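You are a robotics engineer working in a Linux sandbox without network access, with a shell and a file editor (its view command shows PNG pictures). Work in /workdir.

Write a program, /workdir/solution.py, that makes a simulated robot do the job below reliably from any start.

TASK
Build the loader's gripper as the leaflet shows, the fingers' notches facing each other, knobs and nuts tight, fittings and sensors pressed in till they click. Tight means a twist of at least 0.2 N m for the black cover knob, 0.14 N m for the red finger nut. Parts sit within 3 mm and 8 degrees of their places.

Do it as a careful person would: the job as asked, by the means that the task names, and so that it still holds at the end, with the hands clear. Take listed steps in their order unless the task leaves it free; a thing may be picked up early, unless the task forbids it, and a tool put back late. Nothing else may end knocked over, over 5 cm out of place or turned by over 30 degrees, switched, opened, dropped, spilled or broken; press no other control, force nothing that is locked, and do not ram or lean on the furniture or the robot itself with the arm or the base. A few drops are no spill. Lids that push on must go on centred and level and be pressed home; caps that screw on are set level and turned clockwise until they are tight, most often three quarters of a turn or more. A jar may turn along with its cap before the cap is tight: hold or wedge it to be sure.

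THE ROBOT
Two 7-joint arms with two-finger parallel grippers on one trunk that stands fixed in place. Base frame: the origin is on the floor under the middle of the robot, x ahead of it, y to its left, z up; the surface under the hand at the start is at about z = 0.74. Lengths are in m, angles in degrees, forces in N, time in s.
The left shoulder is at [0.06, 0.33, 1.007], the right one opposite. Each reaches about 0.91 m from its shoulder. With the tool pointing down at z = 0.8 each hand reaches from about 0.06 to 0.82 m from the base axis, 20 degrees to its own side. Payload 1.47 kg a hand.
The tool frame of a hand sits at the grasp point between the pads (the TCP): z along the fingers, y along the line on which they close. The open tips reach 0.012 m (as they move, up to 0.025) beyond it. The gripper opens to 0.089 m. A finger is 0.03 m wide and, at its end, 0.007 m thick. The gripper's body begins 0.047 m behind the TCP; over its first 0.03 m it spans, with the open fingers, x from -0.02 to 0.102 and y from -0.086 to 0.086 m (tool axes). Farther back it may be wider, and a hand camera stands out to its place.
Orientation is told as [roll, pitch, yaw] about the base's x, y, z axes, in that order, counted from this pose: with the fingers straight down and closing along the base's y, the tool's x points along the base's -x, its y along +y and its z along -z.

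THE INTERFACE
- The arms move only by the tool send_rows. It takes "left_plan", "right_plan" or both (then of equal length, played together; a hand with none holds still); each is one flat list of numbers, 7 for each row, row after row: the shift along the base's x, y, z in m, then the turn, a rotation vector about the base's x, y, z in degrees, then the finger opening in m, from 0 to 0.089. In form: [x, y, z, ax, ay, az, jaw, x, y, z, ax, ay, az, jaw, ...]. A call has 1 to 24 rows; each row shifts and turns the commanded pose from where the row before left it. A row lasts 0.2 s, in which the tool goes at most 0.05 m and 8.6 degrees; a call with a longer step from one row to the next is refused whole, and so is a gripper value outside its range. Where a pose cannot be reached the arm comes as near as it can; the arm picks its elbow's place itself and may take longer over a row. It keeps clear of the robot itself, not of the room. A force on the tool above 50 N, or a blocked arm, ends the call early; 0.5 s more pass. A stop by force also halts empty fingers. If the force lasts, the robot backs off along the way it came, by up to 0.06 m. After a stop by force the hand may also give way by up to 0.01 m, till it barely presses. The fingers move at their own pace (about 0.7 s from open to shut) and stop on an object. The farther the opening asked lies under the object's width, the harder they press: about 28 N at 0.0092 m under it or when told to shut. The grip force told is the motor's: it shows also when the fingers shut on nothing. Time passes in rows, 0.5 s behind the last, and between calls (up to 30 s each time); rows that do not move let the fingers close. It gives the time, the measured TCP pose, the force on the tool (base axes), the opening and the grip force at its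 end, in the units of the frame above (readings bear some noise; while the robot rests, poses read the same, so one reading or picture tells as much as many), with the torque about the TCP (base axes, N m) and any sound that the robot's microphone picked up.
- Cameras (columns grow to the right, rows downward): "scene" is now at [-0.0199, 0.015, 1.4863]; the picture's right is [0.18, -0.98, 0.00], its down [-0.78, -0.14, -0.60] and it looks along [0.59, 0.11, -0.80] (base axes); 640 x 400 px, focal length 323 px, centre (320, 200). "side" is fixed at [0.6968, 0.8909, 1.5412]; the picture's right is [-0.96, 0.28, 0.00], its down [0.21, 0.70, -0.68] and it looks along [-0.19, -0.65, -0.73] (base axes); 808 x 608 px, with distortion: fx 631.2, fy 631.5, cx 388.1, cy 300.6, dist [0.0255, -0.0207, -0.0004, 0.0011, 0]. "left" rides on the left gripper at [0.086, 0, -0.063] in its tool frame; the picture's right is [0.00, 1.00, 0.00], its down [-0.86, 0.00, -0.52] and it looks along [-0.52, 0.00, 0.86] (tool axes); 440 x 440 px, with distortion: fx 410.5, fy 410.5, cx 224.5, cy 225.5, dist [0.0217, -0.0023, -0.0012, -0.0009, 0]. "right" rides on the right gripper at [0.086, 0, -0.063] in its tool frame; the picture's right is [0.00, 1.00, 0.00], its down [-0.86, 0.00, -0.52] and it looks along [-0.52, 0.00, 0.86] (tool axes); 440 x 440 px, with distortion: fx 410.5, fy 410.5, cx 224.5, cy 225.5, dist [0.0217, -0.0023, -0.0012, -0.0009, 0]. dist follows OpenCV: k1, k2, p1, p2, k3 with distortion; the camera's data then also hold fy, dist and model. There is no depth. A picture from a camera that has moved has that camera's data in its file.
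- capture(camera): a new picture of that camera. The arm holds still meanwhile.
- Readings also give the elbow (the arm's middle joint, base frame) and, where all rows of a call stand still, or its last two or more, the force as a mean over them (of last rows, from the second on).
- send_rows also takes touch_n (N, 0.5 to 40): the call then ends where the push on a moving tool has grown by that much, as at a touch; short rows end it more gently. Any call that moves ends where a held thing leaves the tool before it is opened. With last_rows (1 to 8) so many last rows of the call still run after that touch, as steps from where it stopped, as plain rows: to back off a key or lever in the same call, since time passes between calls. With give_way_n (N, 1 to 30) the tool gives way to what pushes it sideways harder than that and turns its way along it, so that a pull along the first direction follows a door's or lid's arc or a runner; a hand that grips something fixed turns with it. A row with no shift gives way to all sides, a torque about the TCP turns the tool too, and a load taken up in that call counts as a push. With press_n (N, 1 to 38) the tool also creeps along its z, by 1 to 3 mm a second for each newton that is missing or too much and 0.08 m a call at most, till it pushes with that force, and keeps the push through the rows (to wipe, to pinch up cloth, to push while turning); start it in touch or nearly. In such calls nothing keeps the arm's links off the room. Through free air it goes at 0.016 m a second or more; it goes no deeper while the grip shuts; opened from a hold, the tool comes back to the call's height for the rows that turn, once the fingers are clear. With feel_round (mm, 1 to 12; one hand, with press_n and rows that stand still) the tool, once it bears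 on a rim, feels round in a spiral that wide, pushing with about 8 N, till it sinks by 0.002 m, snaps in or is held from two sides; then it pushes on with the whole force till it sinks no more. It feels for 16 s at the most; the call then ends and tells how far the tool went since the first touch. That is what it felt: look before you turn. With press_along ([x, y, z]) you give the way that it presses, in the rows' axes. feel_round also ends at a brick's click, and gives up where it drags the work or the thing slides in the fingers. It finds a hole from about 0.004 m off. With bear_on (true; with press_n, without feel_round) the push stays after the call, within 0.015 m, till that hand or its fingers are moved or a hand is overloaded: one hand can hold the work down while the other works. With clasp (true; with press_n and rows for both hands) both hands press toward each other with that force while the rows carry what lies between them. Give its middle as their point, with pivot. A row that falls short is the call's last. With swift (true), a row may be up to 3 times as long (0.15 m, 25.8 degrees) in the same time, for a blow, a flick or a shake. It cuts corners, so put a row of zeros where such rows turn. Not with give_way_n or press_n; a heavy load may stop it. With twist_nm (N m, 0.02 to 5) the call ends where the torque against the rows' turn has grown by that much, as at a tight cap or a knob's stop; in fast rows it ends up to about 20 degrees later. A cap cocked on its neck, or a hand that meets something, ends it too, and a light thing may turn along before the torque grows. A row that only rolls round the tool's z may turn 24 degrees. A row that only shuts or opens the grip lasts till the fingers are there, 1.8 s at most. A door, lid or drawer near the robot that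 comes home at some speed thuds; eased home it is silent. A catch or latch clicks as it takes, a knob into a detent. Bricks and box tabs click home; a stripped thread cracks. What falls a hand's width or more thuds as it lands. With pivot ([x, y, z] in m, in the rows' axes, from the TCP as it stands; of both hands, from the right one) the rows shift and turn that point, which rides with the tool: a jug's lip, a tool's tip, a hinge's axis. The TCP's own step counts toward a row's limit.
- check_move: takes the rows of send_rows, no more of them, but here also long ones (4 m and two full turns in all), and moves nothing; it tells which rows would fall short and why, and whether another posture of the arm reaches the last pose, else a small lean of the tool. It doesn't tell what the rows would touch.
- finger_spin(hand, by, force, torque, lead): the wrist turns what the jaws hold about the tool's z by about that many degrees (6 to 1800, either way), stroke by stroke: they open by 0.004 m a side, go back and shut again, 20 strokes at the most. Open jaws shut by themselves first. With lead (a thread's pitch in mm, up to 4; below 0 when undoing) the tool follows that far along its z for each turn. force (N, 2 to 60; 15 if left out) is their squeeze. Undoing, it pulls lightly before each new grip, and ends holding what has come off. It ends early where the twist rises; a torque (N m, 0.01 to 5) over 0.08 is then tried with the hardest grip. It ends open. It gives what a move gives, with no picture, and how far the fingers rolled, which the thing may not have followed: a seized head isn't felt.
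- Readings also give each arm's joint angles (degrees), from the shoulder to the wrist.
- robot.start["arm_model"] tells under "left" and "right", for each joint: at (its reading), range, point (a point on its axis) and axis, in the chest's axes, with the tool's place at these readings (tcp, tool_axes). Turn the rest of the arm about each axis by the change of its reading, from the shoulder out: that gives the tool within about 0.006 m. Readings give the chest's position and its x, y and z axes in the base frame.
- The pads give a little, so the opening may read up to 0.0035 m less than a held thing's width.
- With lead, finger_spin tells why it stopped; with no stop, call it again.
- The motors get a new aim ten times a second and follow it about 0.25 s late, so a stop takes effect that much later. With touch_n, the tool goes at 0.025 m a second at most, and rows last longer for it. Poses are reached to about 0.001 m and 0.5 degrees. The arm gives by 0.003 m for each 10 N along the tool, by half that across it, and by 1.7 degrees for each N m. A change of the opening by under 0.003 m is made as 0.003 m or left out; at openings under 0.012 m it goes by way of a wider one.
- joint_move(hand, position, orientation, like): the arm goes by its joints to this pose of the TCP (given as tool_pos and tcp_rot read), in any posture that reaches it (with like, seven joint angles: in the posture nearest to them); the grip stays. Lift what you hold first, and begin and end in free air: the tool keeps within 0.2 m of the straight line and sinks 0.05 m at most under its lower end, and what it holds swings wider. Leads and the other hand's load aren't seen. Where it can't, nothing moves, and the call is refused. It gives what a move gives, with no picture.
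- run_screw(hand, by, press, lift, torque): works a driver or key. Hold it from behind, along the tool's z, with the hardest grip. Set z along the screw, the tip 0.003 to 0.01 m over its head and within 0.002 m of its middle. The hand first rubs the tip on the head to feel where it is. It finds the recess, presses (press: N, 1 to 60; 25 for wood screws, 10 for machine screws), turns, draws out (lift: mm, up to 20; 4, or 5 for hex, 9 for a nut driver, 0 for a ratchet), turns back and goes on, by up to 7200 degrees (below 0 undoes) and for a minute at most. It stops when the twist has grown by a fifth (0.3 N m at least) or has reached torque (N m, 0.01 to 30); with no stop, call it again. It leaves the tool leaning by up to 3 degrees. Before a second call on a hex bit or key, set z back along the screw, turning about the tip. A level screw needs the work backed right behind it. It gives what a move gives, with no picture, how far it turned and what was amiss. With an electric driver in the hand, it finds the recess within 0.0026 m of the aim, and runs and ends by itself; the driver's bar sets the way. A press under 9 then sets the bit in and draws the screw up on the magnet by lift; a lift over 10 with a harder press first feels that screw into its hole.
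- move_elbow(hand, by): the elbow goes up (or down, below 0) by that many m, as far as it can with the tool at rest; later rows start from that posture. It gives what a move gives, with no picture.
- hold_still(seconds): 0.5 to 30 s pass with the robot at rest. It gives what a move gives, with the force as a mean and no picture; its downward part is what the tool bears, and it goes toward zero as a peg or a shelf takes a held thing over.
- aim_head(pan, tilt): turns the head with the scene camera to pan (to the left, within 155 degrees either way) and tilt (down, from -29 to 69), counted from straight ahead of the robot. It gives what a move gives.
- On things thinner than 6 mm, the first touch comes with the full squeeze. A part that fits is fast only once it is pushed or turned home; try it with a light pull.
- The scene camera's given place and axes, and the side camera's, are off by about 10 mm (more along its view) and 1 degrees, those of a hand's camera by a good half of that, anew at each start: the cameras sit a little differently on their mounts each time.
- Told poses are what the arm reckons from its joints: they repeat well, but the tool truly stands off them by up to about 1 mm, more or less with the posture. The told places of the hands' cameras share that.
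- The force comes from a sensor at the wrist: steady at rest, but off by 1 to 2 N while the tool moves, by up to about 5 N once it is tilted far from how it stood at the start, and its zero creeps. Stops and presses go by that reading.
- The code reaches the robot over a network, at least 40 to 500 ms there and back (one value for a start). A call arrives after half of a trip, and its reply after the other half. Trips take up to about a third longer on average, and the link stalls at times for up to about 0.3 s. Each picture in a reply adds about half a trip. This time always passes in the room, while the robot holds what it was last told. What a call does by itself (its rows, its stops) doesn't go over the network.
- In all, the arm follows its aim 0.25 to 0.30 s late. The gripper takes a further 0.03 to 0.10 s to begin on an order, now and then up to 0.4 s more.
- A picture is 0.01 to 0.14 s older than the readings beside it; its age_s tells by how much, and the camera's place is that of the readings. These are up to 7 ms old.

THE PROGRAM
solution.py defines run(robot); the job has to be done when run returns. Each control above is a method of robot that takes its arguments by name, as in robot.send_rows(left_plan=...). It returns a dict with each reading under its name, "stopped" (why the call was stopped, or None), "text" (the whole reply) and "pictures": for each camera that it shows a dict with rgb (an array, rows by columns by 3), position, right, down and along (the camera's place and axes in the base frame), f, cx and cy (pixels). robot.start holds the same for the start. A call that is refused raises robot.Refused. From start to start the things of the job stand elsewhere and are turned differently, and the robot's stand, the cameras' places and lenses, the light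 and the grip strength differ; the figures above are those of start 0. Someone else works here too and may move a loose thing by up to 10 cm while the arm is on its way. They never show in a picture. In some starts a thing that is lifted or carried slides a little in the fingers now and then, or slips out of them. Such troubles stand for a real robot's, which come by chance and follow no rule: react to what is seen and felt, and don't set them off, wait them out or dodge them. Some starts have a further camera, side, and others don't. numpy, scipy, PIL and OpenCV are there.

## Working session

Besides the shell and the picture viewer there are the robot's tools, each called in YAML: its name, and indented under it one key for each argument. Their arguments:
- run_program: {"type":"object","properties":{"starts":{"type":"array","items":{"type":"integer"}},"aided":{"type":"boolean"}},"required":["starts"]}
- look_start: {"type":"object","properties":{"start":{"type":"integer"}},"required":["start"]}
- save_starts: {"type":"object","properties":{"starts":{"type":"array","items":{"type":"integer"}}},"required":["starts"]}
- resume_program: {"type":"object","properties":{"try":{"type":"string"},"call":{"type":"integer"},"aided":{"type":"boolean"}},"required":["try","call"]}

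Start 0 reads:
t: 0.0
left_tool_pos: [0.4105, 0.2139, 1.0218]
left_tcp_rot: [0.0, -0.1, 0.0]
left_contact_force: [0.0, 0.0, 0.0]
left_moment: [0.0, 0.0, 0.0]
left_gripper_width: 0.0887
left_finger_force: 0.0
left_joint angles: [82.6, -37.3, -50.1, 127.3, -28.2, 80.0, -135.7]
left_elbow: [0.0801, 0.4849, 1.2609]
right_tool_pos: [0.4455, -0.1252, 1.045]
right_tcp_rot: [0.0, 0.0, 0.0]
right_contact_force: [0.0, 0.0, 0.0]
right_moment: [0.0, 0.0, 0.0]
right_gripper_width: 0.0887
right_finger_force: 0.0
right_joint angles: [45.6, -8.7, -16.3, 113.2, -2.5, 75.2, -150.0]
right_elbow: [0.0742, -0.337, 1.3039]
chest position: [0.0, -0.0001, 1.0072]
chest axes: [[1.0, 0.0, 0.0], [0.0, 1.0, 0.0], [0.0, 0.0, 1.0]]
head pan, tilt: [10.4, 52.8]
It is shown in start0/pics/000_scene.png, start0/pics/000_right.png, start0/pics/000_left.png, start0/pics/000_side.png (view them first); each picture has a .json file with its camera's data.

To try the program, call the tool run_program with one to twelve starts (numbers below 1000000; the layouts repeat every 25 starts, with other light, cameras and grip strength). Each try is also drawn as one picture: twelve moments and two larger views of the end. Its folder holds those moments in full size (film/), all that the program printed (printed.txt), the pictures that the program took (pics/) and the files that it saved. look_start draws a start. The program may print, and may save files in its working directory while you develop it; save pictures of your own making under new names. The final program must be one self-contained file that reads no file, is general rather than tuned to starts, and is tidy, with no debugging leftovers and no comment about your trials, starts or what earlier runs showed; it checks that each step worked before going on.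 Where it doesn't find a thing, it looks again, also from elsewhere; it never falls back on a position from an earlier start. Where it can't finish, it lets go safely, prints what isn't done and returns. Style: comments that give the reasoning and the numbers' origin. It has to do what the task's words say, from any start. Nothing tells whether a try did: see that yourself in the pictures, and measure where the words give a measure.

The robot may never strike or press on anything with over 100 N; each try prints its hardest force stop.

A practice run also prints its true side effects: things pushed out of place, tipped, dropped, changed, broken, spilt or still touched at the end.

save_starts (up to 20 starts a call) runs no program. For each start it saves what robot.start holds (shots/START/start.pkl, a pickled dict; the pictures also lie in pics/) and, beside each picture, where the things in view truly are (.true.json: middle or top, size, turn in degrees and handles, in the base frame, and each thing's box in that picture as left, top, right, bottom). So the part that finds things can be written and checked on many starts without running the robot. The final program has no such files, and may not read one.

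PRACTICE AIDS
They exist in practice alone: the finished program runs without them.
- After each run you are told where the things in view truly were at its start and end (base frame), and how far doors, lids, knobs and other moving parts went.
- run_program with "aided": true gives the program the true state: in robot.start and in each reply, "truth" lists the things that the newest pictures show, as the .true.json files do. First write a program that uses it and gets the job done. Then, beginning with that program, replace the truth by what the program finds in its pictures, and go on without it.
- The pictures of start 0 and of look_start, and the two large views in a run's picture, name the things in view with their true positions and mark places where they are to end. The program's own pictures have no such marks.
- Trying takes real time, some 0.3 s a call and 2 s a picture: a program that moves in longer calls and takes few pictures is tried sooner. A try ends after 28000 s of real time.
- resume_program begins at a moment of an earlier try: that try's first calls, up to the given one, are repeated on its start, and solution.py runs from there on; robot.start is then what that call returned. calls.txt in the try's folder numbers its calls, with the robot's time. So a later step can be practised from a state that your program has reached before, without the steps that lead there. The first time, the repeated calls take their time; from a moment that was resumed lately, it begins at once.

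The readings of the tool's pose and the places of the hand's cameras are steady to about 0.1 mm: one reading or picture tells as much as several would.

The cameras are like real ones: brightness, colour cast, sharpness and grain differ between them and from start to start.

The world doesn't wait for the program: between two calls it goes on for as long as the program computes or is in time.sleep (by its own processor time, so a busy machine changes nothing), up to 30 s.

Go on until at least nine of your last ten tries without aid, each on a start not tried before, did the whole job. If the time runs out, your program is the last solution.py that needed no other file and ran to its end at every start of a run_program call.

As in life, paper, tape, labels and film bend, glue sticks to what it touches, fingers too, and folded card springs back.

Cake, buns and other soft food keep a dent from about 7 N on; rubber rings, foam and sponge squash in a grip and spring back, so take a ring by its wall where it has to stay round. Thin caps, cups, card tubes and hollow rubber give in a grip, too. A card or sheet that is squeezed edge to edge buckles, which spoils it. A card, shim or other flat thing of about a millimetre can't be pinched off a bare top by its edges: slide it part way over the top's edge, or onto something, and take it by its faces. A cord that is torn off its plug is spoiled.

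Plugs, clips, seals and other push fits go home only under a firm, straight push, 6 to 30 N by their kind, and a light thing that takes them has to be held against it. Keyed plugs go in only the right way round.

```bash
cd /workdir; ls -laR . | head -50; nproc; free -g; python3 -V; pip list 2>/dev/null | head -50
```

```text
.:
total 16
drwxr-xr-x  4 agent agent 4096 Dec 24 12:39 .
drwxr-xr-x 22 root  root  4096 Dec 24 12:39 ..
drwxr-xr-x  2 agent agent 4096 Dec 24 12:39 pics
drwxr-xr-x  3 agent agent 4096 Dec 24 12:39 start0

./pics:
total 8
drwxr-xr-x 2 agent agent 4096 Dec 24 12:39 .
drwxr-xr-x 4 agent agent 4096 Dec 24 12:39 ..

./start0:
total 12
drwxr-xr-x 3 agent agent 4096 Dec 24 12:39 .
drwxr-xr-x 4 agent agent 4096 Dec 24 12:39 ..
drwxr-xr-x 2 agent agent 4096 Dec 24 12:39 pics

./start0/pics:
total 1548
drwxr-xr-x 2 agent agent   4096 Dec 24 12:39 .
drwxr-xr-x 3 agent agent   4096 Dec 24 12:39 ..
-rw-r--r-- 1 agent agent    270 Jan  1  1970 000_left.json
-rw-r--r-- 1 agent agent 255441 Jan  1  1970 000_left.png
-rw-r--r-- 1 agent agent    276 Jan  1  1970 000_right.json
-rw-r--r-- 1 agent agent 209804 Jan  1  1970 000_right.png
-rw-r--r-- 1 agent agent    198 Jan  1  1970 000_scene.json
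-rw-r--r-- 1 agent agent 372228 Jan  1  1970 000_scene.png
-rw-r--r-- 1 agent agent    276 Jan  1  1970 000_side.json
-rw-r--r-- 1 agent agent 712734 Jan  1  1970 000_side.png
2
               total        used        free      shared  buff/cache   available
Mem:               3           0           3           0           0           3
Swap:              0           0           0
Python 3.13.15
```

View /workdir/start0/pics/000_scene.png

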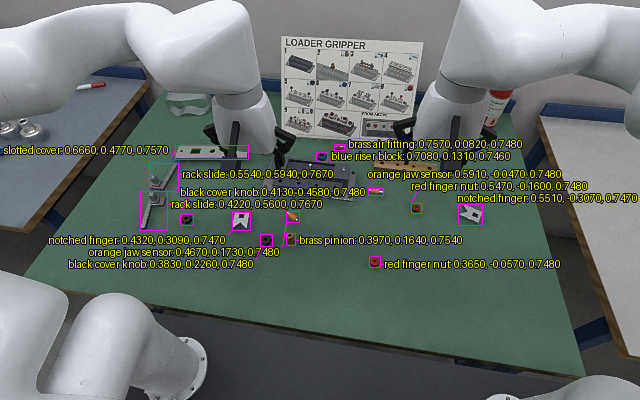

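View /workdir/start0/pics/000_right.png

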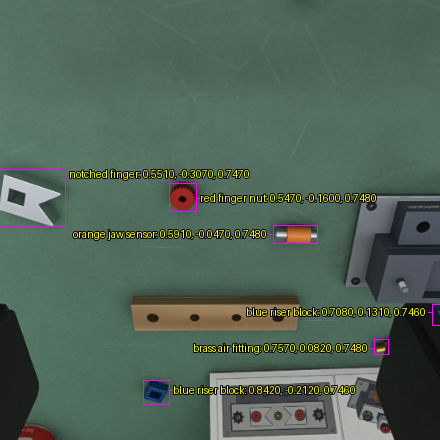

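View /workdir/start0/pics/000_left.png

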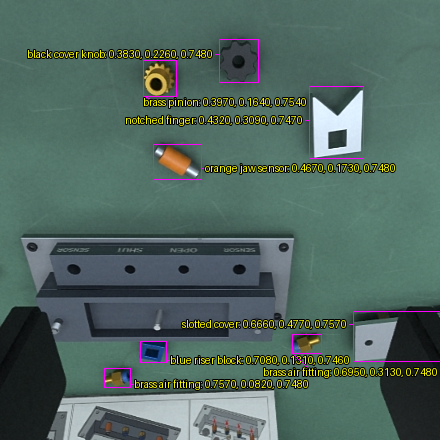

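View /workdir/start0/pics/000_side.png

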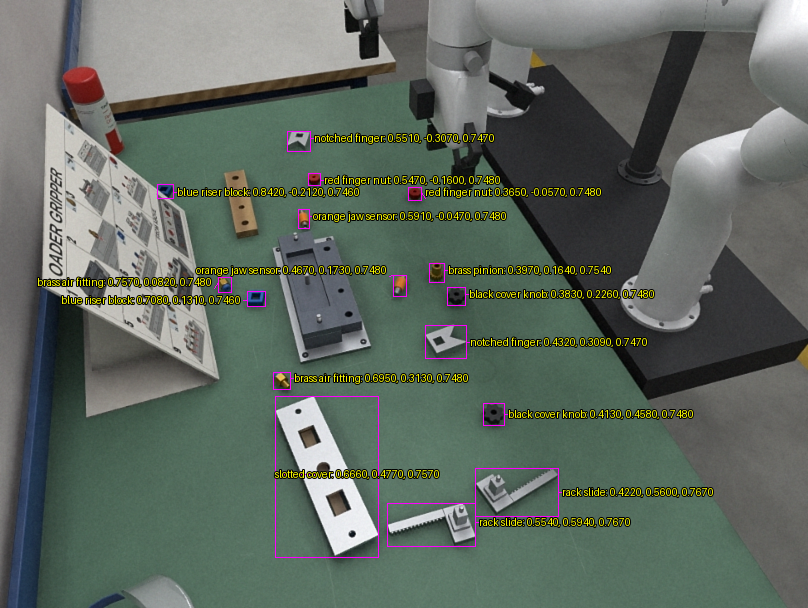

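save_starts:
  starts: [0,1,2,3,4,5,6,7,8,9,10,11,12,13,14,15,16,17,18,19]

```text
shots/0: start.pkl, pics/000_scene.true.json, pics/000_right.true.json, pics/000_left.true.json, pics/000_side.true.json
shots/1: start.pkl, pics/000_scene.true.json, pics/000_right.true.json, pics/000_left.true.json, pics/000_side.true.json
shots/2: start.pkl, pics/000_scene.true.json, pics/000_right.true.json, pics/000_left.true.json, pics/000_side.true.json
shots/3: start.pkl, pics/000_scene.true.json, pics/000_right.true.json, pics/000_left.true.json, pics/000_side.true.json
shots/4: start.pkl, pics/000_scene.true.json, pics/000_right.true.json, pics/000_left.true.json, pics/000_side.true.json
shots/5: start.pkl, pics/000_scene.true.json, pics/000_right.true.json, pics/000_left.true.json, pics/000_side.true.json
shots/6: start.pkl, pics/000_scene.true.json, pics/000_right.true.json, pics/000_left.true.json, pics/000_side.true.json
shots/7: start.pkl, pics/000_scene.true.json, pics/000_right.true.json, pics/000_left.true.json, pics/000_side.true.json
shots/8: start.pkl, pics/000_scene.true.json, pics/000_right.true.json, pics/000_left.true.json, pics/000_side.true.json
shots/9: start.pkl, pics/000_scene.true.json, pics/000_right.true.json, pics/000_left.true.json, pics/000_side.true.json
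shots/10: start.pkl, pics/000_scene.true.json, pics/000_right.true.json, pics/000_left.true.json, pics/000_side.true.json
shots/11: start.pkl, pics/000_scene.true.json, pics/000_right.true.json, pics/000_left.true.json, pics/000_side.true.json
shots/12: start.pkl, pics/000_scene.true.json, pics/000_right.true.json, pics/000_left.true.json, pics/000_side.true.json
shots/13: start.pkl, pics/000_scene.true.json, pics/000_right.true.json, pics/000_left.true.json, pics/000_side.true.json
shots/14: start.pkl, pics/000_scene.true.json, pics/000_right.true.json, pics/000_left.true.json, pics/000_side.true.json
shots/15: start.pkl, pics/000_scene.true.json, pics/000_right.true.json, pics/000_left.true.json, pics/000_side.true.json
shots/16: start.pkl, pics/000_scene.true.json, pics/000_right.true.json, pics/000_left.true.json, pics/000_side.true.json
shots/17: start.pkl, pics/000_scene.true.json, pics/000_right.true.json, pics/000_left.true.json, pics/000_side.true.json
shots/18: start.pkl, pics/000_scene.true.json, pics/000_right.true.json, pics/000_left.true.json, pics/000_side.true.json
shots/19: start.pkl, pics/000_scene.true.json, pics/000_right.true.json, pics/000_left.true.json, pics/000_side.true.json
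```

```bash
cd /workdir; cat start0/pics/*.json; python3 -c "
import numpy, scipy, cv2, PIL
print(numpy.__version__, scipy.__version__, cv2.__version__, PIL.__version__)"; python3 -c "import torch" ; python3 -c "import matplotlib"; python3 -c "import sklearn"; which gcc g++ cc
```

```text
{"position": [0.3247, 0.2138, 1.0844], "right": [0.0002, 1.0, -0.0002], "down": [0.856, -0.0, 0.517], "along": [0.517, -0.0003, -0.856], "f": 410.5, "cx": 224.5, "cy": 225.5, "fy": 410.5, "dist": [0.0217, -0.0023, -0.0012, -0.0009, 0], "model": "radial", "age_s": 0.015}{"position": [0.3597, -0.1254, 1.1079], "right": [-0.0001, 1.0, -0.0001], "down": [0.8566, 0.0002, 0.516], "along": [0.516, -0.0001, -0.8566], "f": 410.5, "cx": 224.5, "cy": 225.5, "fy": 410.5, "dist": [0.0217, -0.0023, -0.0012, -0.0009, 0], "model": "radial", "age_s": 0.035}{"position": [-0.0199, 0.015, 1.4863], "right": [0.1798, -0.9837, 0.0], "down": [-0.7838, -0.1432, -0.6043], "along": [0.5944, 0.1086, -0.7968], "f": 323.3, "cx": 320.0, "cy": 200.0, "age_s": 0.021}{"position": [0.6968, 0.8909, 1.5412], "right": [-0.9596, 0.2813, 0.0], "down": [0.2066, 0.7046, -0.6789], "along": [-0.191, -0.6515, -0.7342], "f": 631.2, "cx": 388.1, "cy": 300.6, "fy": 631.5, "dist": [0.0255, -0.0207, -0.0004, 0.0011, 0], "model": "radial", "age_s": 0.116}2.3.5 1.16.1 4.12.0 12.3.0Traceback (most recent call last):
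  File "<string>", line 1, in <module>
    import torch
ModuleNotFoundError: No module named 'torch'
Traceback (most recent call last):
  File "<string>", line 1, in <module>
    import matplotlib
ModuleNotFoundError: No module named 'matplotlib'
Traceback (most recent call last):
  File "<string>", line 1, in <module>
    import sklearn
ModuleNotFoundError: No module named 'sklearn'
which: no gcc in (/usr/local/sbin:/usr/local/bin:/usr/sbin:/usr/bin:/sbin:/bin)
which: no g++ in (/usr/local/sbin:/usr/local/bin:/usr/sbin:/usr/bin:/sbin:/bin)
which: no cc in (/usr/local/sbin:/usr/local/bin:/usr/sbin:/usr/bin:/sbin:/bin)
```

```bash
cd /workdir; ls -R shots/0; cat shots/0/pics/000_side.true.json; echo; python3 -c "
import pickle
d=pickle.load(open('shots/0/start.pkl','rb'))
for k,v in d.items():
    if k=='pictures':
        for c,p in v.items(): print(c,{a:(b if a!='rgb' else b.shape) for a,b in p.items()})
    else: print(k,repr(v))
"
```

```text
shots/0:
pics
start.pkl

shots/0/pics:
000_left.json
000_left.png
000_left.true.json
000_right.json
000_right.png
000_right.true.json
000_scene.json
000_scene.png
000_scene.true.json
000_side.json
000_side.png
000_side.true.json
{"time_s": 0.0, "things": [{"name": "brass pinion", "centre": [0.397, 0.164, 0.754], "size": [0.022, 0.022, 0.028], "yaw": -151.0, "tilt": 0, "foot_top_z": [0.74, 0.768], "box": [429, 263, 444, 282]}, {"name": "slotted cover", "centre": [0.666, 0.477, 0.757], "size": [0.226, 0.058, 0.006], "yaw": -81.0, "tilt": 0, "foot_top_z": [0.754, 0.76], "box": [275, 396, 378, 557]}, {"name": "rack slide", "centre": [0.422, 0.56, 0.767], "size": [0.102, 0.046, 0.055], "yaw": 14.0, "tilt": 0, "foot_top_z": [0.74, 0.795], "box": [475, 468, 558, 516]}, {"name": "blue riser block", "centre": [0.708, 0.131, 0.746], "size":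 [0.026, 0.026, 0.012], "yaw": 164.0, "tilt": 0, "foot_top_z": [0.74, 0.752], "box": [247, 291, 265, 306]}, {"name": "notched finger", "centre": [0.432, 0.309, 0.747], "size": [0.052, 0.04, 0.014], "yaw": 8.0, "tilt": 0, "foot_top_z": [0.74, 0.754], "box": [425, 325, 466, 358]}, {"name": "rack slide", "centre": [0.554, 0.594, 0.767], "size": [0.102, 0.046, 0.055], "yaw": -180.0, "tilt": 0, "foot_top_z": [0.74, 0.795], "box": [387, 503, 475, 546]}, {"name": "blue riser block", "centre": [0.842, -0.212, 0.746], "size": [0.026, 0.026, 0.012], "yaw": -115.0, "tilt": 0, "foot_top_z": [0.74, 0.752], "box": [157, 184, 173, 198]}, {"name": "notched finger", "centre": [0.551, -0.307, 0.747], "size": [0.052, 0.04, 0.014], "yaw": -112.0, "tilt": 0, "foot_top_z": [0.74, 0.754], "box": [287, 131, 310, 151]}, {"name": "black cover knob", "centre": [0.413, 0.458, 0.748], "size": [0.027, 0.027, 0.016], "yaw": -86.0, "tilt": 0, "foot_top_z": [0.74, 0.756], "box": [483, 403, 504, 425]}, {"name": "red finger nut", "centre": [0.365, -0.057, 0.748], "size": [0.024, 0.024, 0.016], "yaw": 44.0, "tilt": 0, "foot_top_z": [0.74, 0.756], "box": [408, 187, 421, 200]}, {"name": "brass air fitting", "centre": [0.695, 0.313, 0.748], "size": [0.019, 0.016, 0.031], "yaw": 27.0, "tilt": 90, "foot_top_z": [0.74, 0.756], "box": [273, 372, 290, 389]}, {"name": "orange jaw sensor", "centre": [0.467, 0.173, 0.748], "size": [0.017, 0.017, 0.043], "yaw": 57.0, "tilt": 90, "foot_top_z": [0.74, 0.757], "box": [393, 275, 406, 296]}, {"name": "black cover knob", "centre": [0.383, 0.226, 0.748], "size": [0.027, 0.027, 0.016], "yaw": -36.0, "tilt": 0, "foot_top_z": [0.74, 0.756], "box": [447, 287, 465, 305]}, {"name": "red finger nut", "centre": [0.547, -0.16, 0.748], "size": [0.024, 0.024, 0.016], "yaw": 23.0, "tilt":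 0, "foot_top_z": [0.74, 0.756], "box": [308, 173, 320, 185]}, {"name": "brass air fitting", "centre": [0.757, 0.082, 0.748], "size": [0.019, 0.016, 0.031], "yaw": -164.0, "tilt": 90, "foot_top_z": [0.74, 0.756], "box": [218, 277, 231, 292]}, {"name": "orange jaw sensor", "centre": [0.591, -0.047, 0.748], "size": [0.017, 0.017, 0.043], "yaw": -92.0, "tilt": 90, "foot_top_z": [0.74, 0.757], "box": [298, 209, 309, 228]}]}
stopped None
text 't: 0.0\nleft_tool_pos: [0.4105, 0.2139, 1.0218]\nleft_tcp_rot: [0.0, -0.1, 0.0]\nleft_contact_force: [0.0, 0.0, 0.0]\nleft_moment: [0.0, 0.0, 0.0]\nleft_gripper_width: 0.0887\nleft_finger_force: 0.0\nleft_joint angles: [82.6, -37.3, -50.1, 127.3, -28.2, 80.0, -135.7]\nleft_elbow: [0.0801, 0.4849, 1.2609]\nright_tool_pos: [0.4455, -0.1252, 1.045]\nright_tcp_rot: [0.0, 0.0, 0.0]\nright_contact_force: [0.0, 0.0, 0.0]\nright_moment: [0.0, 0.0, 0.0]\nright_gripper_width: 0.0887\nright_finger_force: 0.0\nright_joint angles: [45.6, -8.7, -16.3, 113.2, -2.5, 75.2, -150.0]\nright_elbow: [0.0742, -0.337, 1.3039]\nchest position: [0.0, -0.0001, 1.0072]\nchest axes: [[1.0, 0.0, 0.0], [0.0, 1.0, 0.0], [0.0, 0.0, 1.0]]\nhead pan, tilt: [10.4, 52.8]'
t 0.0
left_tool_pos [0.4105, 0.2139, 1.0218]
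left_tcp_rot [0.0, -0.1, 0.0]
left_contact_force [0.0, 0.0, 0.0]
left_moment [0.0, 0.0, 0.0]
left_gripper_width 0.0887
left_finger_force 0.0
left_joint angles [82.6, -37.3, -50.1, 127.3, -28.2, 80.0, -135.7]
left_elbow [0.0801, 0.4849, 1.2609]
right_tool_pos [0.4455, -0.1252, 1.045]
right_tcp_rot [0.0, 0.0, 0.0]
right_contact_force [0.0, 0.0, 0.0]
right_moment [0.0, 0.0, 0.0]
right_gripper_width 0.0887
right_finger_force 0.0
right_joint angles [45.6, -8.7, -16.3, 113.2, -2.5, 75.2, -150.0]
right_elbow [0.0742, -0.337, 1.3039]
chest position [0.0, -0.0001, 1.0072]
chest axes [[1.0, 0.0, 0.0], [0.0, 1.0, 0.0], [0.0, 0.0, 1.0]]
head pan, tilt [10.4, 52.8]
scene {'position': array([-0.0199,  0.015 ,  1.4863]), 'right': array([ 0.1798, -0.9837,  0.    ]), 'down': array([-0.7838, -0.1432, -0.6043]), 'along': array([ 0.5944,  0.1086, -0.7968]), 'f': 323.3, 'cx': 320.0, 'cy': 200.0, 'age_s': 0.021, 'rgb': (400, 640, 3)}
right {'position': array([ 0.3597, -0.1254,  1.1079]), 'right': array([-1.e-04,  1.e+00, -1.e-04]), 'down': array([8.566e-01, 2.000e-04, 5.160e-01]), 'along': array([ 5.160e-01, -1.000e-04, -8.566e-01]), 'f': 410.5, 'cx': 224.5, 'cy': 225.5, 'fy': 410.5, 'dist': array([ 0.0217, -0.0023, -0.0012, -0.0009,  0.    ]), 'model': 'radial', 'age_s': 0.035, 'rgb': (440, 440, 3)}
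left {'position': array([0.3247, 0.2138, 1.0844]), 'right': array([ 2.e-04,  1.e+00, -2.e-04]), 'down': array([ 0.856, -0.   ,  0.517]), 'along': array([ 5.17e-01, -3.00e-04, -8.56e-01]), 'f': 410.5, 'cx': 224.5, 'cy': 225.5, 'fy': 410.5, 'dist': array([ 0.0217, -0.0023, -0.0012, -0.0009,  0.    ]), 'model': 'radial', 'age_s': 0.015, 'rgb': (440, 440, 3)}
side {'position': array([0.6968, 0.8909, 1.5412]), 'right': array([-0.9596,  0.2813,  0.    ]), 'down': array([ 0.2066,  0.7046, -0.6789]), 'along': array([-0.191 , -0.6515, -0.7342]), 'f': 631.2, 'cx': 388.1, 'cy': 300.6, 'fy': 631.5, 'dist': array([ 0.0255, -0.0207, -0.0004,  0.0011,  0.    ]), 'model': 'radial', 'age_s': 0.116, 'rgb': (608, 808, 3)}
arm_model {'left': {'at': [82.57, -37.29, -50.09, 127.32, -28.22, 79.99, -135.65], 'range': [[-175.0, 175.0], [-116.0, 118.0], [-175.0, 175.0], [-3.0, 181.0], [-175.0, 175.0], [-95.0, 178.0], [-175.0, 175.0]], 'point': [[0.06, 0.33, 0.0], [0.06, 0.33, 0.0], [0.0371, 0.506, 0.2331], [0.0804, 0.4847, 0.2535], [0.3559, 0.267, 0.2615], [0.3559, 0.267, 0.2615], [0.4103, 0.2139, 0.1645]], 'axis': [[0.0, 0.0, -1.0], [0.9916, 0.1293, 0.0], [0.0783, -0.6008, -0.7955], [0.5574, 0.688, -0.4647], [-0.7048, 0.6879, 0.1732], [0.6986, 0.7155, 0.0011], [-0.0012, -0.0003, 1.0]], 'slides': [False, False, False, False, False, False, False], 'tcp': [0.4105, 0.2139, 0.0147], 'tool_axes': [[-1.0, -0.0005, -0.0012], [-0.0005, 1.0, 0.0003], [0.0012, 0.0003, -1.0]]}, 'right': {'at': [45.59, -8.72, -16.33, 113.17, -2.52, 75.21, -149.97], 'range': [[-175.0, 175.0], [-116.0, 118.0], [-175.0, 175.0], [-3.0, 181.0], [-175.0, 175.0], [-95.0, 178.0], [-175.0, 175.0]], 'point': [[0.06, -0.33, 0.0], [0.06, -0.33, 0.0], [0.0289, -0.3617, 0.2896], [0.0743, -0.3365, 0.2973], [0.3797, -0.1636, 0.2848], [0.3797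, -0.1636, 0.2848], [0.4455, -0.1255, 0.1878]], 'axis': [[0.0, 0.0, 1.0], [-0.7143, 0.6998, 0.0], [-0.1061, -0.1083, 0.9884], [-0.491, 0.8701, 0.0427], [0.8367, 0.4846, -0.2551], [-0.5011, 0.8654, 0.0002], [0.0001, 0.0003, -1.0]], 'slides': [False, False, False, False, False, False, False], 'tcp': [0.4455, -0.1254, 0.038], 'tool_axes': [[-1.0, -0.0007, -0.0001], [-0.0007, 1.0, 0.0003], [0.0001, 0.0003, -1.0]]}}
```

save_starts:
  starts: [20,21,22,23,24,25,26,27,28,29]

```text
shots/20: start.pkl, pics/000_scene.true.json, pics/000_right.true.json, pics/000_left.true.json, pics/000_side.true.json
shots/21: start.pkl, pics/000_scene.true.json, pics/000_right.true.json, pics/000_left.true.json, pics/000_side.true.json
shots/22: start.pkl, pics/000_scene.true.json, pics/000_right.true.json, pics/000_left.true.json, pics/000_side.true.json
shots/23: start.pkl, pics/000_scene.true.json, pics/000_right.true.json, pics/000_left.true.json, pics/000_side.true.json
shots/24: start.pkl, pics/000_scene.true.json, pics/000_right.true.json, pics/000_left.true.json, pics/000_side.true.json
shots/25: start.pkl, pics/000_scene.true.json, pics/000_right.true.json, pics/000_left.true.json, pics/000_side.true.json
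shots/26: start.pkl, pics/000_scene.true.json, pics/000_right.true.json, pics/000_left.true.json, pics/000_side.true.json
shots/27: start.pkl, pics/000_scene.true.json, pics/000_right.true.json, pics/000_left.true.json, pics/000_side.true.json
shots/28: start.pkl, pics/000_scene.true.json, pics/000_right.true.json, pics/000_left.true.json, pics/000_side.true.json
shots/29: start.pkl, pics/000_scene.true.json, pics/000_right.true.json, pics/000_left.true.json, pics/000_side.true.json
```

```bash
cd /workdir; mkdir -p v tools; cat > tools/mont.py <<'E'
import sys, cv2, numpy as np
def mont(ims, cols, out, scale=1):
    ims=[cv2.imread(i) if isinstance(i,str) else i for i in ims]
    if scale!=1: ims=[cv2.resize(i,None,fx=scale,fy=scale,interpolation=cv2.INTER_CUBIC if scale>1 else cv2.INTER_AREA) for i in ims]
    h=max(i.shape[0] for i in ims); w=max(i.shape[1] for i in ims)
    rows=(len(ims)+cols-1)//cols
    M=np.zeros((rows*h,cols*w,3),np.uint8)
    for k,i in enumerate(ims):
        M[k//cols*h:k//cols*h+i.shape[0],k%cols*w:k%cols*w+i.shape[1]]=i
    cv2.imwrite(out,M)
if __name__=='__main__':
    mont(sys.argv[4:],int(sys.argv[2]),sys.argv[1],float(sys.argv[3]))
E
python3 tools/mont.py v/a.png 3 1 shots/{0,1,2,3,4,5,6,7,8}/pics/000_scene.png
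python3 -c "
import cv2
i=cv2.imread('shots/0/pics/000_scene.png')[25:150,270:430]
cv2.imwrite('v/b.png',cv2.resize(i,None,fx=7,fy=7,interpolation=cv2.INTER_CUBIC))"
```

```text
(no output)
```

View /workdir/v/a.png

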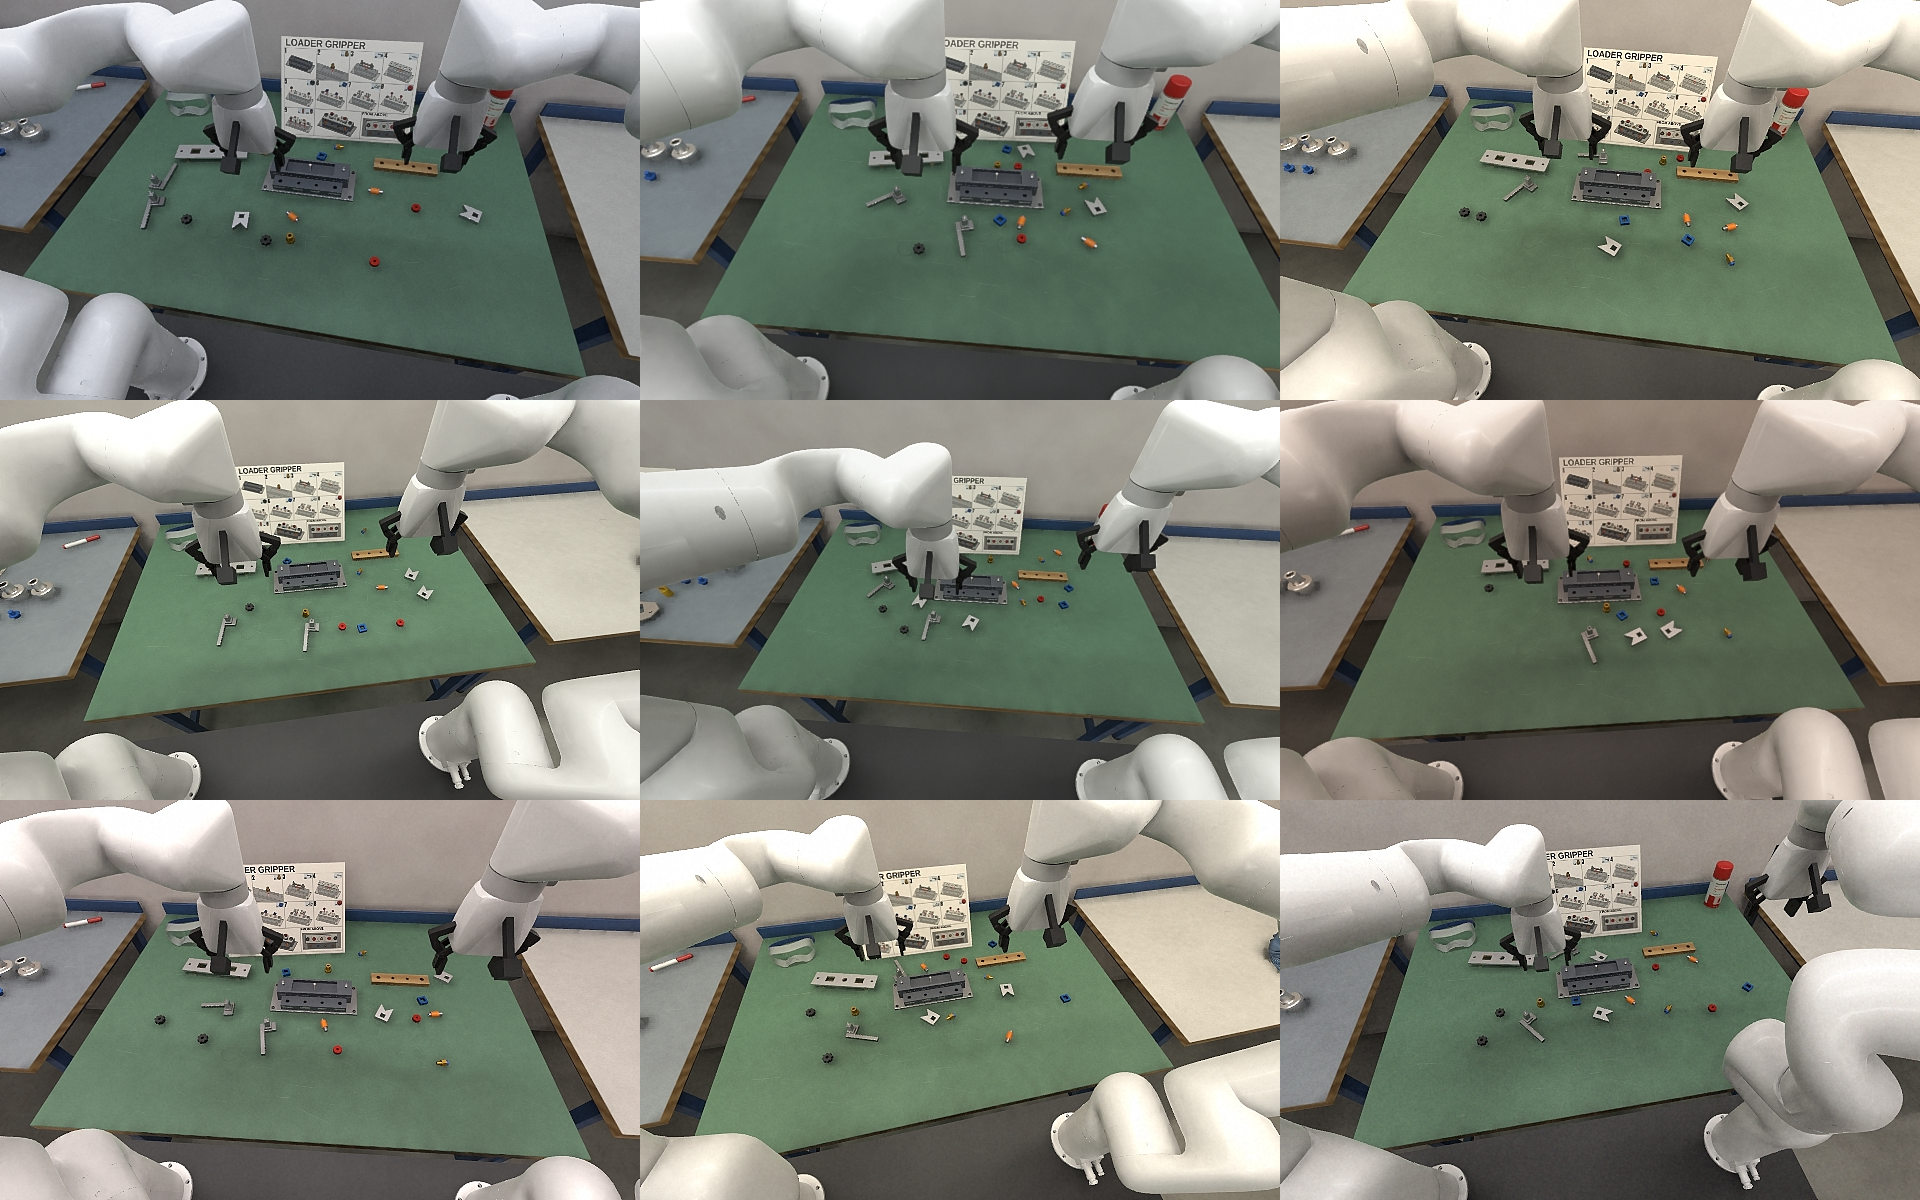

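View /workdir/v/b.png

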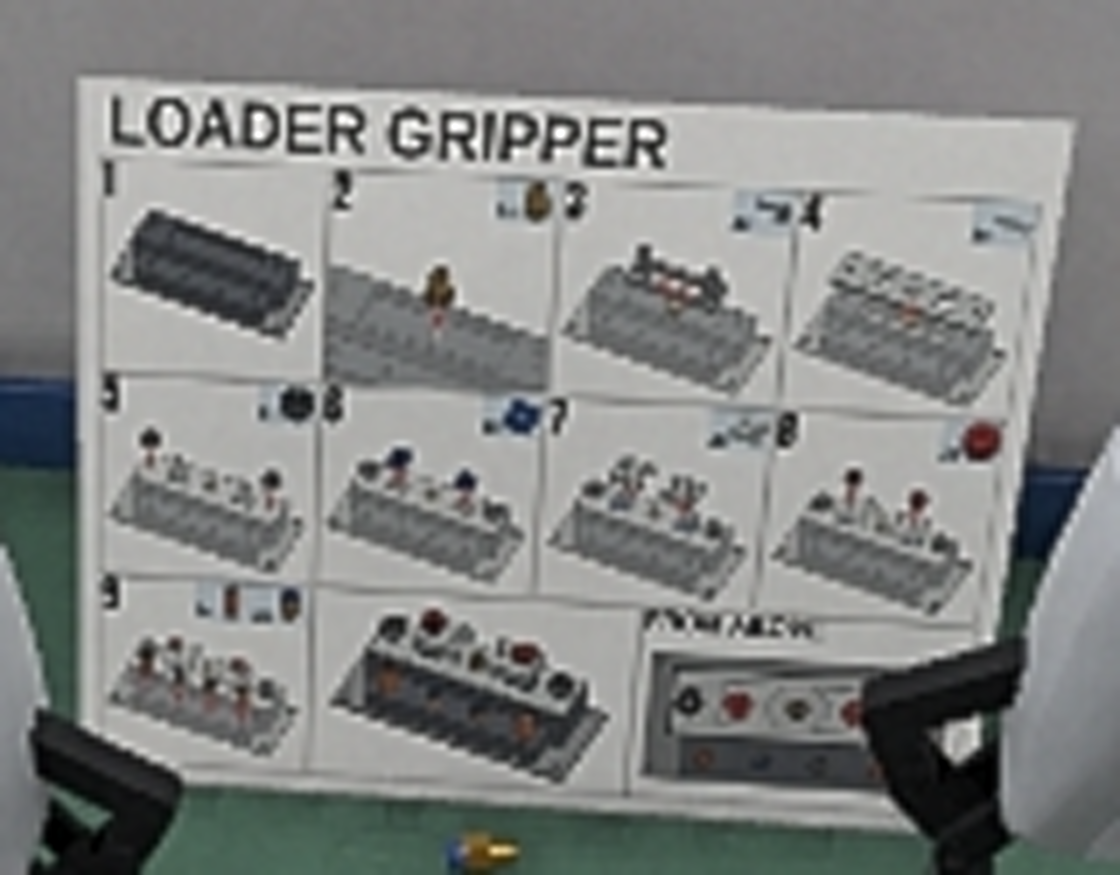

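```bash
cd /workdir; cat > tools/truth.py <<'E'
import json,glob
def truth(s):
    out={}
    for f in glob.glob(f'/workdir/shots/{s}/pics/*.true.json'):
        for t in json.load(open(f))['things']:
            out[(t['name'],tuple(t['centre']))]=t
    return sorted(out.values(),key=lambda t:t['name'])
E
python3 -c "
import sys; sys.path.insert(0,'tools')
from truth import truth
import collections, numpy as np, pickle
D=collections.defaultdict(list)
for s in range(30):
    T=truth(s)
    d=pickle.load(open(f'shots/{s}/start.pkl','rb'))
    print(s,len(T),list(d['pictures']),d['left_tool_pos'],d['right_tool_pos'],d['left_tcp_rot'],d['right_tcp_rot'],d['chest position'],d['head pan, tilt'],min(t['foot_top_z'][0] for t in T))
    for t in T: D[t['name']].append(t['centre']+[t['yaw'],t['tilt']]+t['size']+t['foot_top_z'])
np.set_printoptions(precision=3,suppress=True,linewidth=200)
for k,v in D.items():
    v=np.array(v); print(k,len(v)); print(v.min(0)); print(v.max(0))
"

```

```text
0 16 ['scene', 'right', 'left', 'side'] [0.4105, 0.2139, 1.0218] [0.4455, -0.1252, 1.045] [0.0, -0.1, 0.0] [0.0, 0.0, 0.0] [0.0, -0.0001, 1.0072] [10.4, 52.8] 0.74
1 16 ['scene', 'right', 'left', 'side'] [0.3802, 0.0944, 1.0788] [0.424, -0.1851, 1.0819] [0.0, 0.0, 0.1] [0.0, 0.0, 0.1] [0.0, -0.0001, 1.007] [4.1, 52.5] 0.74
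2 16 ['scene', 'right', 'left', 'side'] [0.439, 0.1456, 1.0526] [0.4378, -0.1501, 1.057] [0.0, 0.0, 0.0] [0.0, -0.1, 0.0] [0.0, -0.0, 1.007] [6.3, 51.7] 0.74
3 16 ['scene', 'right', 'left', 'side'] [0.3784, 0.1032, 1.0969] [0.3846, -0.2582, 1.1118] [-0.1, -0.1, 0.1] [0.0, -0.1, 0.0] [0.0001, -0.0, 1.0071] [-6.8, 52.6] 0.74
4 16 ['scene', 'right', 'left', 'side'] [0.3833, 0.0816, 1.0562] [0.4296, -0.2822, 1.1096] [0.0, 0.0, 0.1] [0.0, 0.0, 0.0] [-0.0001, 0.0001, 1.007] [2.8, 50.1] 0.74
5 16 ['scene', 'right', 'left', 'side'] [0.3858, 0.0679, 1.0698] [0.3774, -0.267, 1.0654] [0.0, 0.0, 0.0] [0.0, 0.0, 0.1] [0.0001, -0.0001, 1.0071] [-3.7, 53.8] 0.74
6 16 ['scene', 'right', 'left', 'side'] [0.4278, 0.1771, 1.0614] [0.3973, -0.2373, 1.1076] [0.0, 0.0, 0.0] [0.0, 0.0, 0.1] [0.0001, 0.0, 1.007] [3.0, 52.1] 0.74
7 16 ['scene', 'right', 'left', 'side'] [0.5133, 0.0652, 1.0316] [0.392, -0.2463, 1.1116] [-0.1, 0.0, 0.0] [0.0, -0.1, 0.0] [0.0, -0.0, 1.0069] [-10.8, 52.6] 0.74
8 16 ['scene', 'right', 'left', 'side'] [0.4608, 0.041, 1.0032] [0.4408, -0.464, 1.0919] [0.0, 0.0, 0.0] [0.1, 0.1, -0.1] [-0.0, -0.0, 1.007] [-9.9, 52.0] 0.74
9 16 ['scene', 'right', 'left', 'side'] [0.3732, 0.1177, 1.0796] [0.4197, -0.1953, 1.064] [0.1, 0.0, 0.0] [0.0, -0.1, 0.0] [0.0002, 0.0001, 1.007] [-1.6, 53.0] 0.74
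10 16 ['scene', 'right', 'left', 'side'] [0.46, 0.0492, 1.0067] [0.3579, -0.2931, 1.0992] [0.0, 0.0, 0.0] [0.1, 0.0, 0.1] [0.0, -0.0001, 1.0071] [-5.0, 52.2] 0.74
11 16 ['scene', 'right', 'left', 'side'] [0.4505, 0.1071, 1.0463] [0.4754, -0.3821, 1.0789] [-0.1, 0.0, 0.0] [0.0, 0.0, 0.0] [0.0001, 0.0, 1.0069] [-6.5, 54.9] 0.74
12 16 ['scene', 'right', 'left', 'side'] [0.458, 0.0685, 1.0186] [0.4451, -0.4021, 1.0893] [0.0, 0.0, 0.0] [0.0, 0.0, 0.0] [0.0001, 0.0001, 1.007] [-9.6, 54.0] 0.74
13 16 ['scene', 'right', 'left', 'side'] [0.4034, 0.2269, 1.0496] [0.435, -0.1577, 1.0679] [0.0, 0.0, 0.0] [0.1, -0.1, -0.2] [0.0001, -0.0001, 1.007] [1.8, 52.4] 0.74
14 16 ['scene', 'right', 'left', 'side'] [0.4503, 0.1066, 1.0469] [0.383, -0.2602, 1.1117] [0.0, 0.0, 0.1] [0.0, -0.1, 0.0] [-0.0, 0.0001, 1.0069] [6.2, 53.0] 0.74
15 16 ['scene', 'right', 'left', 'side'] [0.3645, 0.1434, 1.1111] [0.4843, -0.2596, 1.0172] [0.0, 0.0, 0.0] [0.0, 0.0, 0.0] [-0.0, -0.0001, 1.007] [3.2, 55.6] 0.74
16 16 ['scene', 'right', 'left', 'side'] [0.4241, 0.1864, 1.0787] [0.3563, -0.1627, 1.0892] [-0.1, -0.1, 0.2] [0.0, 0.0, 0.0] [-0.0002, 0.0, 1.0068] [3.6, 53.4] 0.74
17 16 ['scene', 'right', 'left', 'side'] [0.3886, 0.0516, 1.0692] [0.4138, -0.3376, 1.0218] [-0.1, -0.1, 0.0] [0.0, 0.0, 0.1] [0.0001, 0.0002, 1.0072] [-3.2, 51.2] 0.74
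18 16 ['scene', 'right', 'left', 'side'] [0.511, 0.0837, 1.0935] [0.3903, -0.2483, 1.1088] [0.0, 0.0, 0.0] [0.0, 0.0, 0.0] [0.0, -0.0001, 1.0068] [-1.2, 56.4] 0.74
19 16 ['scene', 'right', 'left', 'side'] [0.4622, 0.0314, 1.008] [0.3886, -0.3561, 1.0896] [0.0, 0.0, 0.0] [0.1, 0.0, -0.1] [-0.0, 0.0001, 1.0071] [-7.8, 50.1] 0.74
20 16 ['scene', 'right', 'left', 'side'] [0.4239, 0.185, 1.0461] [0.4161, -0.2015, 1.0133] [-0.3, 0.1, 0.3] [0.0, 0.0, 0.1] [-0.0, 0.0001, 1.0071] [12.9, 51.5] 0.74
21 16 ['scene', 'right', 'left', 'side'] [0.3646, 0.1426, 1.0971] [0.3711, -0.1232, 1.0807] [-0.1, 0.0, 0.0] [0.0, 0.0, 0.1] [0.0002, -0.0, 1.007] [11.4, 52.3] 0.737
22 16 ['scene', 'right', 'left', 'side'] [0.4501, 0.1081, 1.046] [0.4152, -0.205, 1.0157] [0.0, 0.0, 0.1] [0.0, 0.0, 0.0] [0.0, 0.0, 1.0069] [1.3, 52.0] 0.74
23 16 ['scene', 'right', 'left', 'side'] [0.4871, 0.2836, 1.0069] [0.4245, -0.1863, 1.0442] [0.0, 0.0, 0.1] [0.0, -0.2, 0.0] [0.0001, -0.0002, 1.0069] [17.1, 56.9] 0.74
24 16 ['scene', 'right', 'left', 'side'] [0.4454, 0.1219, 1.0507] [0.3509, -0.1734, 1.1009] [-0.2, 0.0, -0.1] [0.0, 0.0, 0.0] [0.0, 0.0001, 1.007] [-0.3, 50.8] 0.737
25 16 ['scene', 'right', 'left', 'side'] [0.3954, 0.2411, 1.0991] [0.3822, -0.0851, 1.0629] [0.0, -0.1, 0.1] [0.0, 0.0, 0.0] [0.0001, 0.0001, 1.0069] [12.7, 52.6] 0.74
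26 16 ['scene', 'right', 'left', 'side'] [0.4495, 0.1091, 1.0177] [0.4212, -0.1928, 1.0498] [0.0, 0.0, 0.0] [0.0, -0.1, 0.0] [0.0001, 0.0, 1.007] [-5.4, 52.2] 0.74
27 16 ['scene', 'right', 'left', 'side'] [0.4438, 0.1309, 1.0477] [0.4305, -0.1682, 1.0322] [0.0, 0.0, 0.0] [0.0, 0.0, 0.1] [-0.0, 0.0, 1.0069] [8.7, 51.6] 0.74
28 16 ['scene', 'right', 'left', 'side'] [0.3807, 0.0912, 1.1023] [0.3431, -0.1891, 1.1118] [0.0, 0.0, 0.0] [0.0, 0.0, 0.0] [0.0001, 0.0001, 1.007] [-8.8, 54.1] 0.74
29 16 ['scene', 'right', 'left', 'side'] [0.3868, 0.0586, 1.0604] [0.394, -0.242, 1.0597] [0.0, 0.0, 0.0] [0.0, 0.0, 0.1] [0.0, -0.0, 1.007] [4.0, 49.5] 0.74
black cover knob 60
[   0.334   -0.108    0.748 -162.       0.       0.027    0.027    0.016    0.74     0.756]
[  0.834   0.505   0.748 176.      0.      0.027   0.027   0.016   0.74    0.756]
blue riser block 60
[   0.391   -0.584    0.746 -174.       0.       0.026    0.026    0.012    0.74     0.752]
[  0.893   0.155   0.746 178.      0.      0.026   0.026   0.012   0.74    0.752]
brass air fitting 60
[   0.385   -0.471    0.748 -164.      90.       0.019    0.016    0.031    0.74     0.756]
[  0.906   0.313   0.748 166.     90.      0.019   0.016   0.031   0.74    0.757]
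brass pinion 30
[   0.352   -0.226    0.754 -166.       0.       0.022    0.022    0.028    0.74     0.768]
[  0.828   0.355   0.754 157.      0.      0.022   0.022   0.028   0.74    0.768]
notched finger 60
[   0.361   -0.482    0.747 -161.       0.       0.052    0.04     0.014    0.74     0.754]
[  0.868   0.309   0.747 171.      0.      0.052   0.04    0.014   0.74    0.754]
orange jaw sensor 60
[   0.366   -0.459    0.748 -172.      90.       0.017    0.017    0.043    0.737    0.757]
[  0.902   0.188   0.751 172.    102.      0.017   0.017   0.043   0.74    0.766]
rack slide 60
[   0.298   -0.067    0.767 -180.       0.       0.102    0.046    0.055    0.74     0.795]
[  0.847   0.594   0.767 173.      0.      0.102   0.046   0.055   0.74    0.795]
red finger nut 60
[   0.295   -0.539    0.748 -170.       0.       0.024    0.024    0.016    0.74     0.756]
[  0.826   0.107   0.748 180.      0.      0.024   0.024   0.016   0.74    0.756]
slotted cover 30
[   0.666    0.206    0.757 -106.       0.       0.226    0.058    0.006    0.754    0.76 ]
[  0.769   0.507   0.757 -61.      0.      0.226   0.058   0.006   0.754   0.76 ]
```

```bash
cd /workdir; cat > tools/geo.py <<'E'
import numpy as np, cv2, json, pickle
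np.set_printoptions(precision=4,suppress=True,linewidth=200)
class Cam:
    def __init__(s,d):
        s.p=np.array(d['position'],float); s.R=np.array([d['right'],d['down'],d['along']],float)
        u,_,vt=np.linalg.svd(s.R); s.R=u@vt
        s.K=np.array([[d['f'],0,d['cx']],[0,d.get('fy',d['f']),d['cy']],[0,0,1.]])
        s.d=np.array(d.get('dist',[0]*5),float); s.rgb=d.get('rgb')
    def proj(s,P):
        P=np.atleast_2d(P).astype(float); Q=(P-s.p)@s.R.T
        return cv2.projectPoints(Q,np.zeros(3),np.zeros(3),s.K,s.d)[0].reshape(-1,2)
    def ray(s,uv):
        n=cv2.undistortPoints(np.atleast_2d(uv).astype(float).reshape(-1,1,2),s.K,s.d).reshape(-1,2)
        r=np.c_[n,np.ones(len(n))]@s.R
        return r/np.linalg.norm(r,axis=1)[:,None]
    def onz(s,uv,z):
        r=s.ray(uv); return s.p+r*((z-s.p[2])/r[:,2])[:,None]
def load(p):
    d=json.load(open(p[:-4]+'.json')); d['rgb']=cv2.imread(p)[:,:,::-1]; return Cam(d)
def tri(obs):
    A=np.zeros((3,3));b=np.zeros(3)
    for c,uv in obs:
        r=c.ray(uv)[0]; M=np.eye(3)-np.outer(r,r); A+=M; b+=M@c.p
    return np.linalg.solve(A,b)
E
python3 -c "
import sys; sys.path.insert(0,'tools')
from geo import *
s=load('shots/0/pics/000_scene.png'); d=load('shots/0/pics/000_side.png'); l=load('shots/0/pics/000_left.png');r=load('shots/0/pics/000_right.png')
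print(s.onz([[283,137],[412,144]],.74), d.onz([[219,378],[176,200],[87,416]],.74))
print(tri([(s,[281,36]),(d,[45,288])]),tri([(s,[423,42]),(d,[48,104])]))
print(l.onz([[22,234],[296,238]],.745), r.onz([[133,296],[298,296]],.755))
"

```

```text
[[ 0.7787  0.2888  0.74  ]
 [ 0.8226 -0.143   0.74  ]] [[ 0.7861  0.263   0.74  ]
 [ 0.8221 -0.2062  0.74  ]
 [ 0.9796  0.2774  0.74  ]]
[0.9275 0.3034 1.015 ] [ 0.9508 -0.1128  1.0207]
[[0.5395 0.0168 0.745 ]
 [0.5441 0.284  0.745 ]] [[ 0.6643 -0.2276  0.755 ]
 [ 0.6644 -0.0432  0.755 ]]
```

```bash
cd /workdir; cat > tools/xlib.py <<'E'
import numpy as np, cv2, time, pickle, os
from scipy.spatial.transform import Rotation as Rot
np.set_printoptions(precision=4,suppress=True,linewidth=200)
R0=np.diag([-1.,1,-1])
def rpy(r,p,y): return Rot.from_euler('xyz',[r,p,y],degrees=True).as_matrix()@R0
CAMP=np.array([.086,0,-.063])
class X:
    def __init__(s,robot):
        s.r=robot; s.last=robot.start; s.jaw={h:min(.089,s.last[h+'_gripper_width']) for h in('left','right')}; s.log=[]
    def pose(s,h): return np.array(s.last[h+'_tool_pos']),rpy(*s.last[h+'_tcp_rot'])
    def go(s,h,p=None,R=None,jaw=None,step=.045,ang=8.,**kw):
        p0,Ra=s.pose(h)
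        p=p0 if p is None else np.array(p,float); R=Ra if R is None else R
        if jaw is not None: s.jaw[h]=jaw
        rv=Rot.from_matrix(R@Ra.T).as_rotvec(degrees=True)
        n=int(max(1,np.ceil(np.linalg.norm(p-p0)/step),np.ceil(np.linalg.norm(rv)/ang)))
        row=[float(v) for v in [*(p-p0)/n,*rv/n,s.jaw[h]]]
        while n>0:
            k=min(n,24); n-=k
            s.last=s.r.send_rows(**{h+'_plan':row*k},**kw)
            if s.last['stopped']: print('STOP',s.last['stopped']); break
        p1,R1=s.pose(h)
        print(h,'go',p,'err',(p1-p)*1000,Rot.from_matrix(R1@R.T).as_rotvec(degrees=True).round(1),'t',s.last['t'],s.last[h+'_joint angles'],list(s.last['pictures']))
        return s.last
    def cap(s,c,tag=''):
        s.last=s.r.capture(camera=c); return s.last['pictures'][c]
    def look(s,h,target,dist,pitch,yaw,tag=''):
        R=rpy(0,pitch,yaw); al=R@np.array([-.517,0,.856])
        s.go(h,np.array(target)-al*dist-R@CAMP,R); return s.cap(h,tag)
E
cat > tools/e1.py <<'E'
def run(robot):
    x=X(robot)
    print(dir(robot))
    x.go('right',[.35,-.35,1.05])
    print(x.last['text'])
    A=np.array([.785,.275,.74]);B=np.array([.822,-.14,.74]);U=np.array([.135,.012,.278])
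    for v in(.75,.46,.18):
        for u in ((.14,.38,.62,.86) if v!=.46 else (.86,.62,.38,.14)):
            x.look('left',A+(B-A)*u+U*v,.185,-25 if v>.3 else -15,5)
    print(x.last['text'])
    x.go('left',[.5,.15,1.])
    for p,y in((31,0),(0,0),(0,60),(0,-60),(-15,0)):
        x.look('left',[.6,.15,.77],.28,p,y)
    for t in ([.6,.09,.77],[.6,.21,.77]):
        x.look('left',t,.17,31,0)
        x.look('left',t,.17,0,0)
E
cat tools/xlib.py tools/e1.py > solution.py
```

```text
(no output)
```

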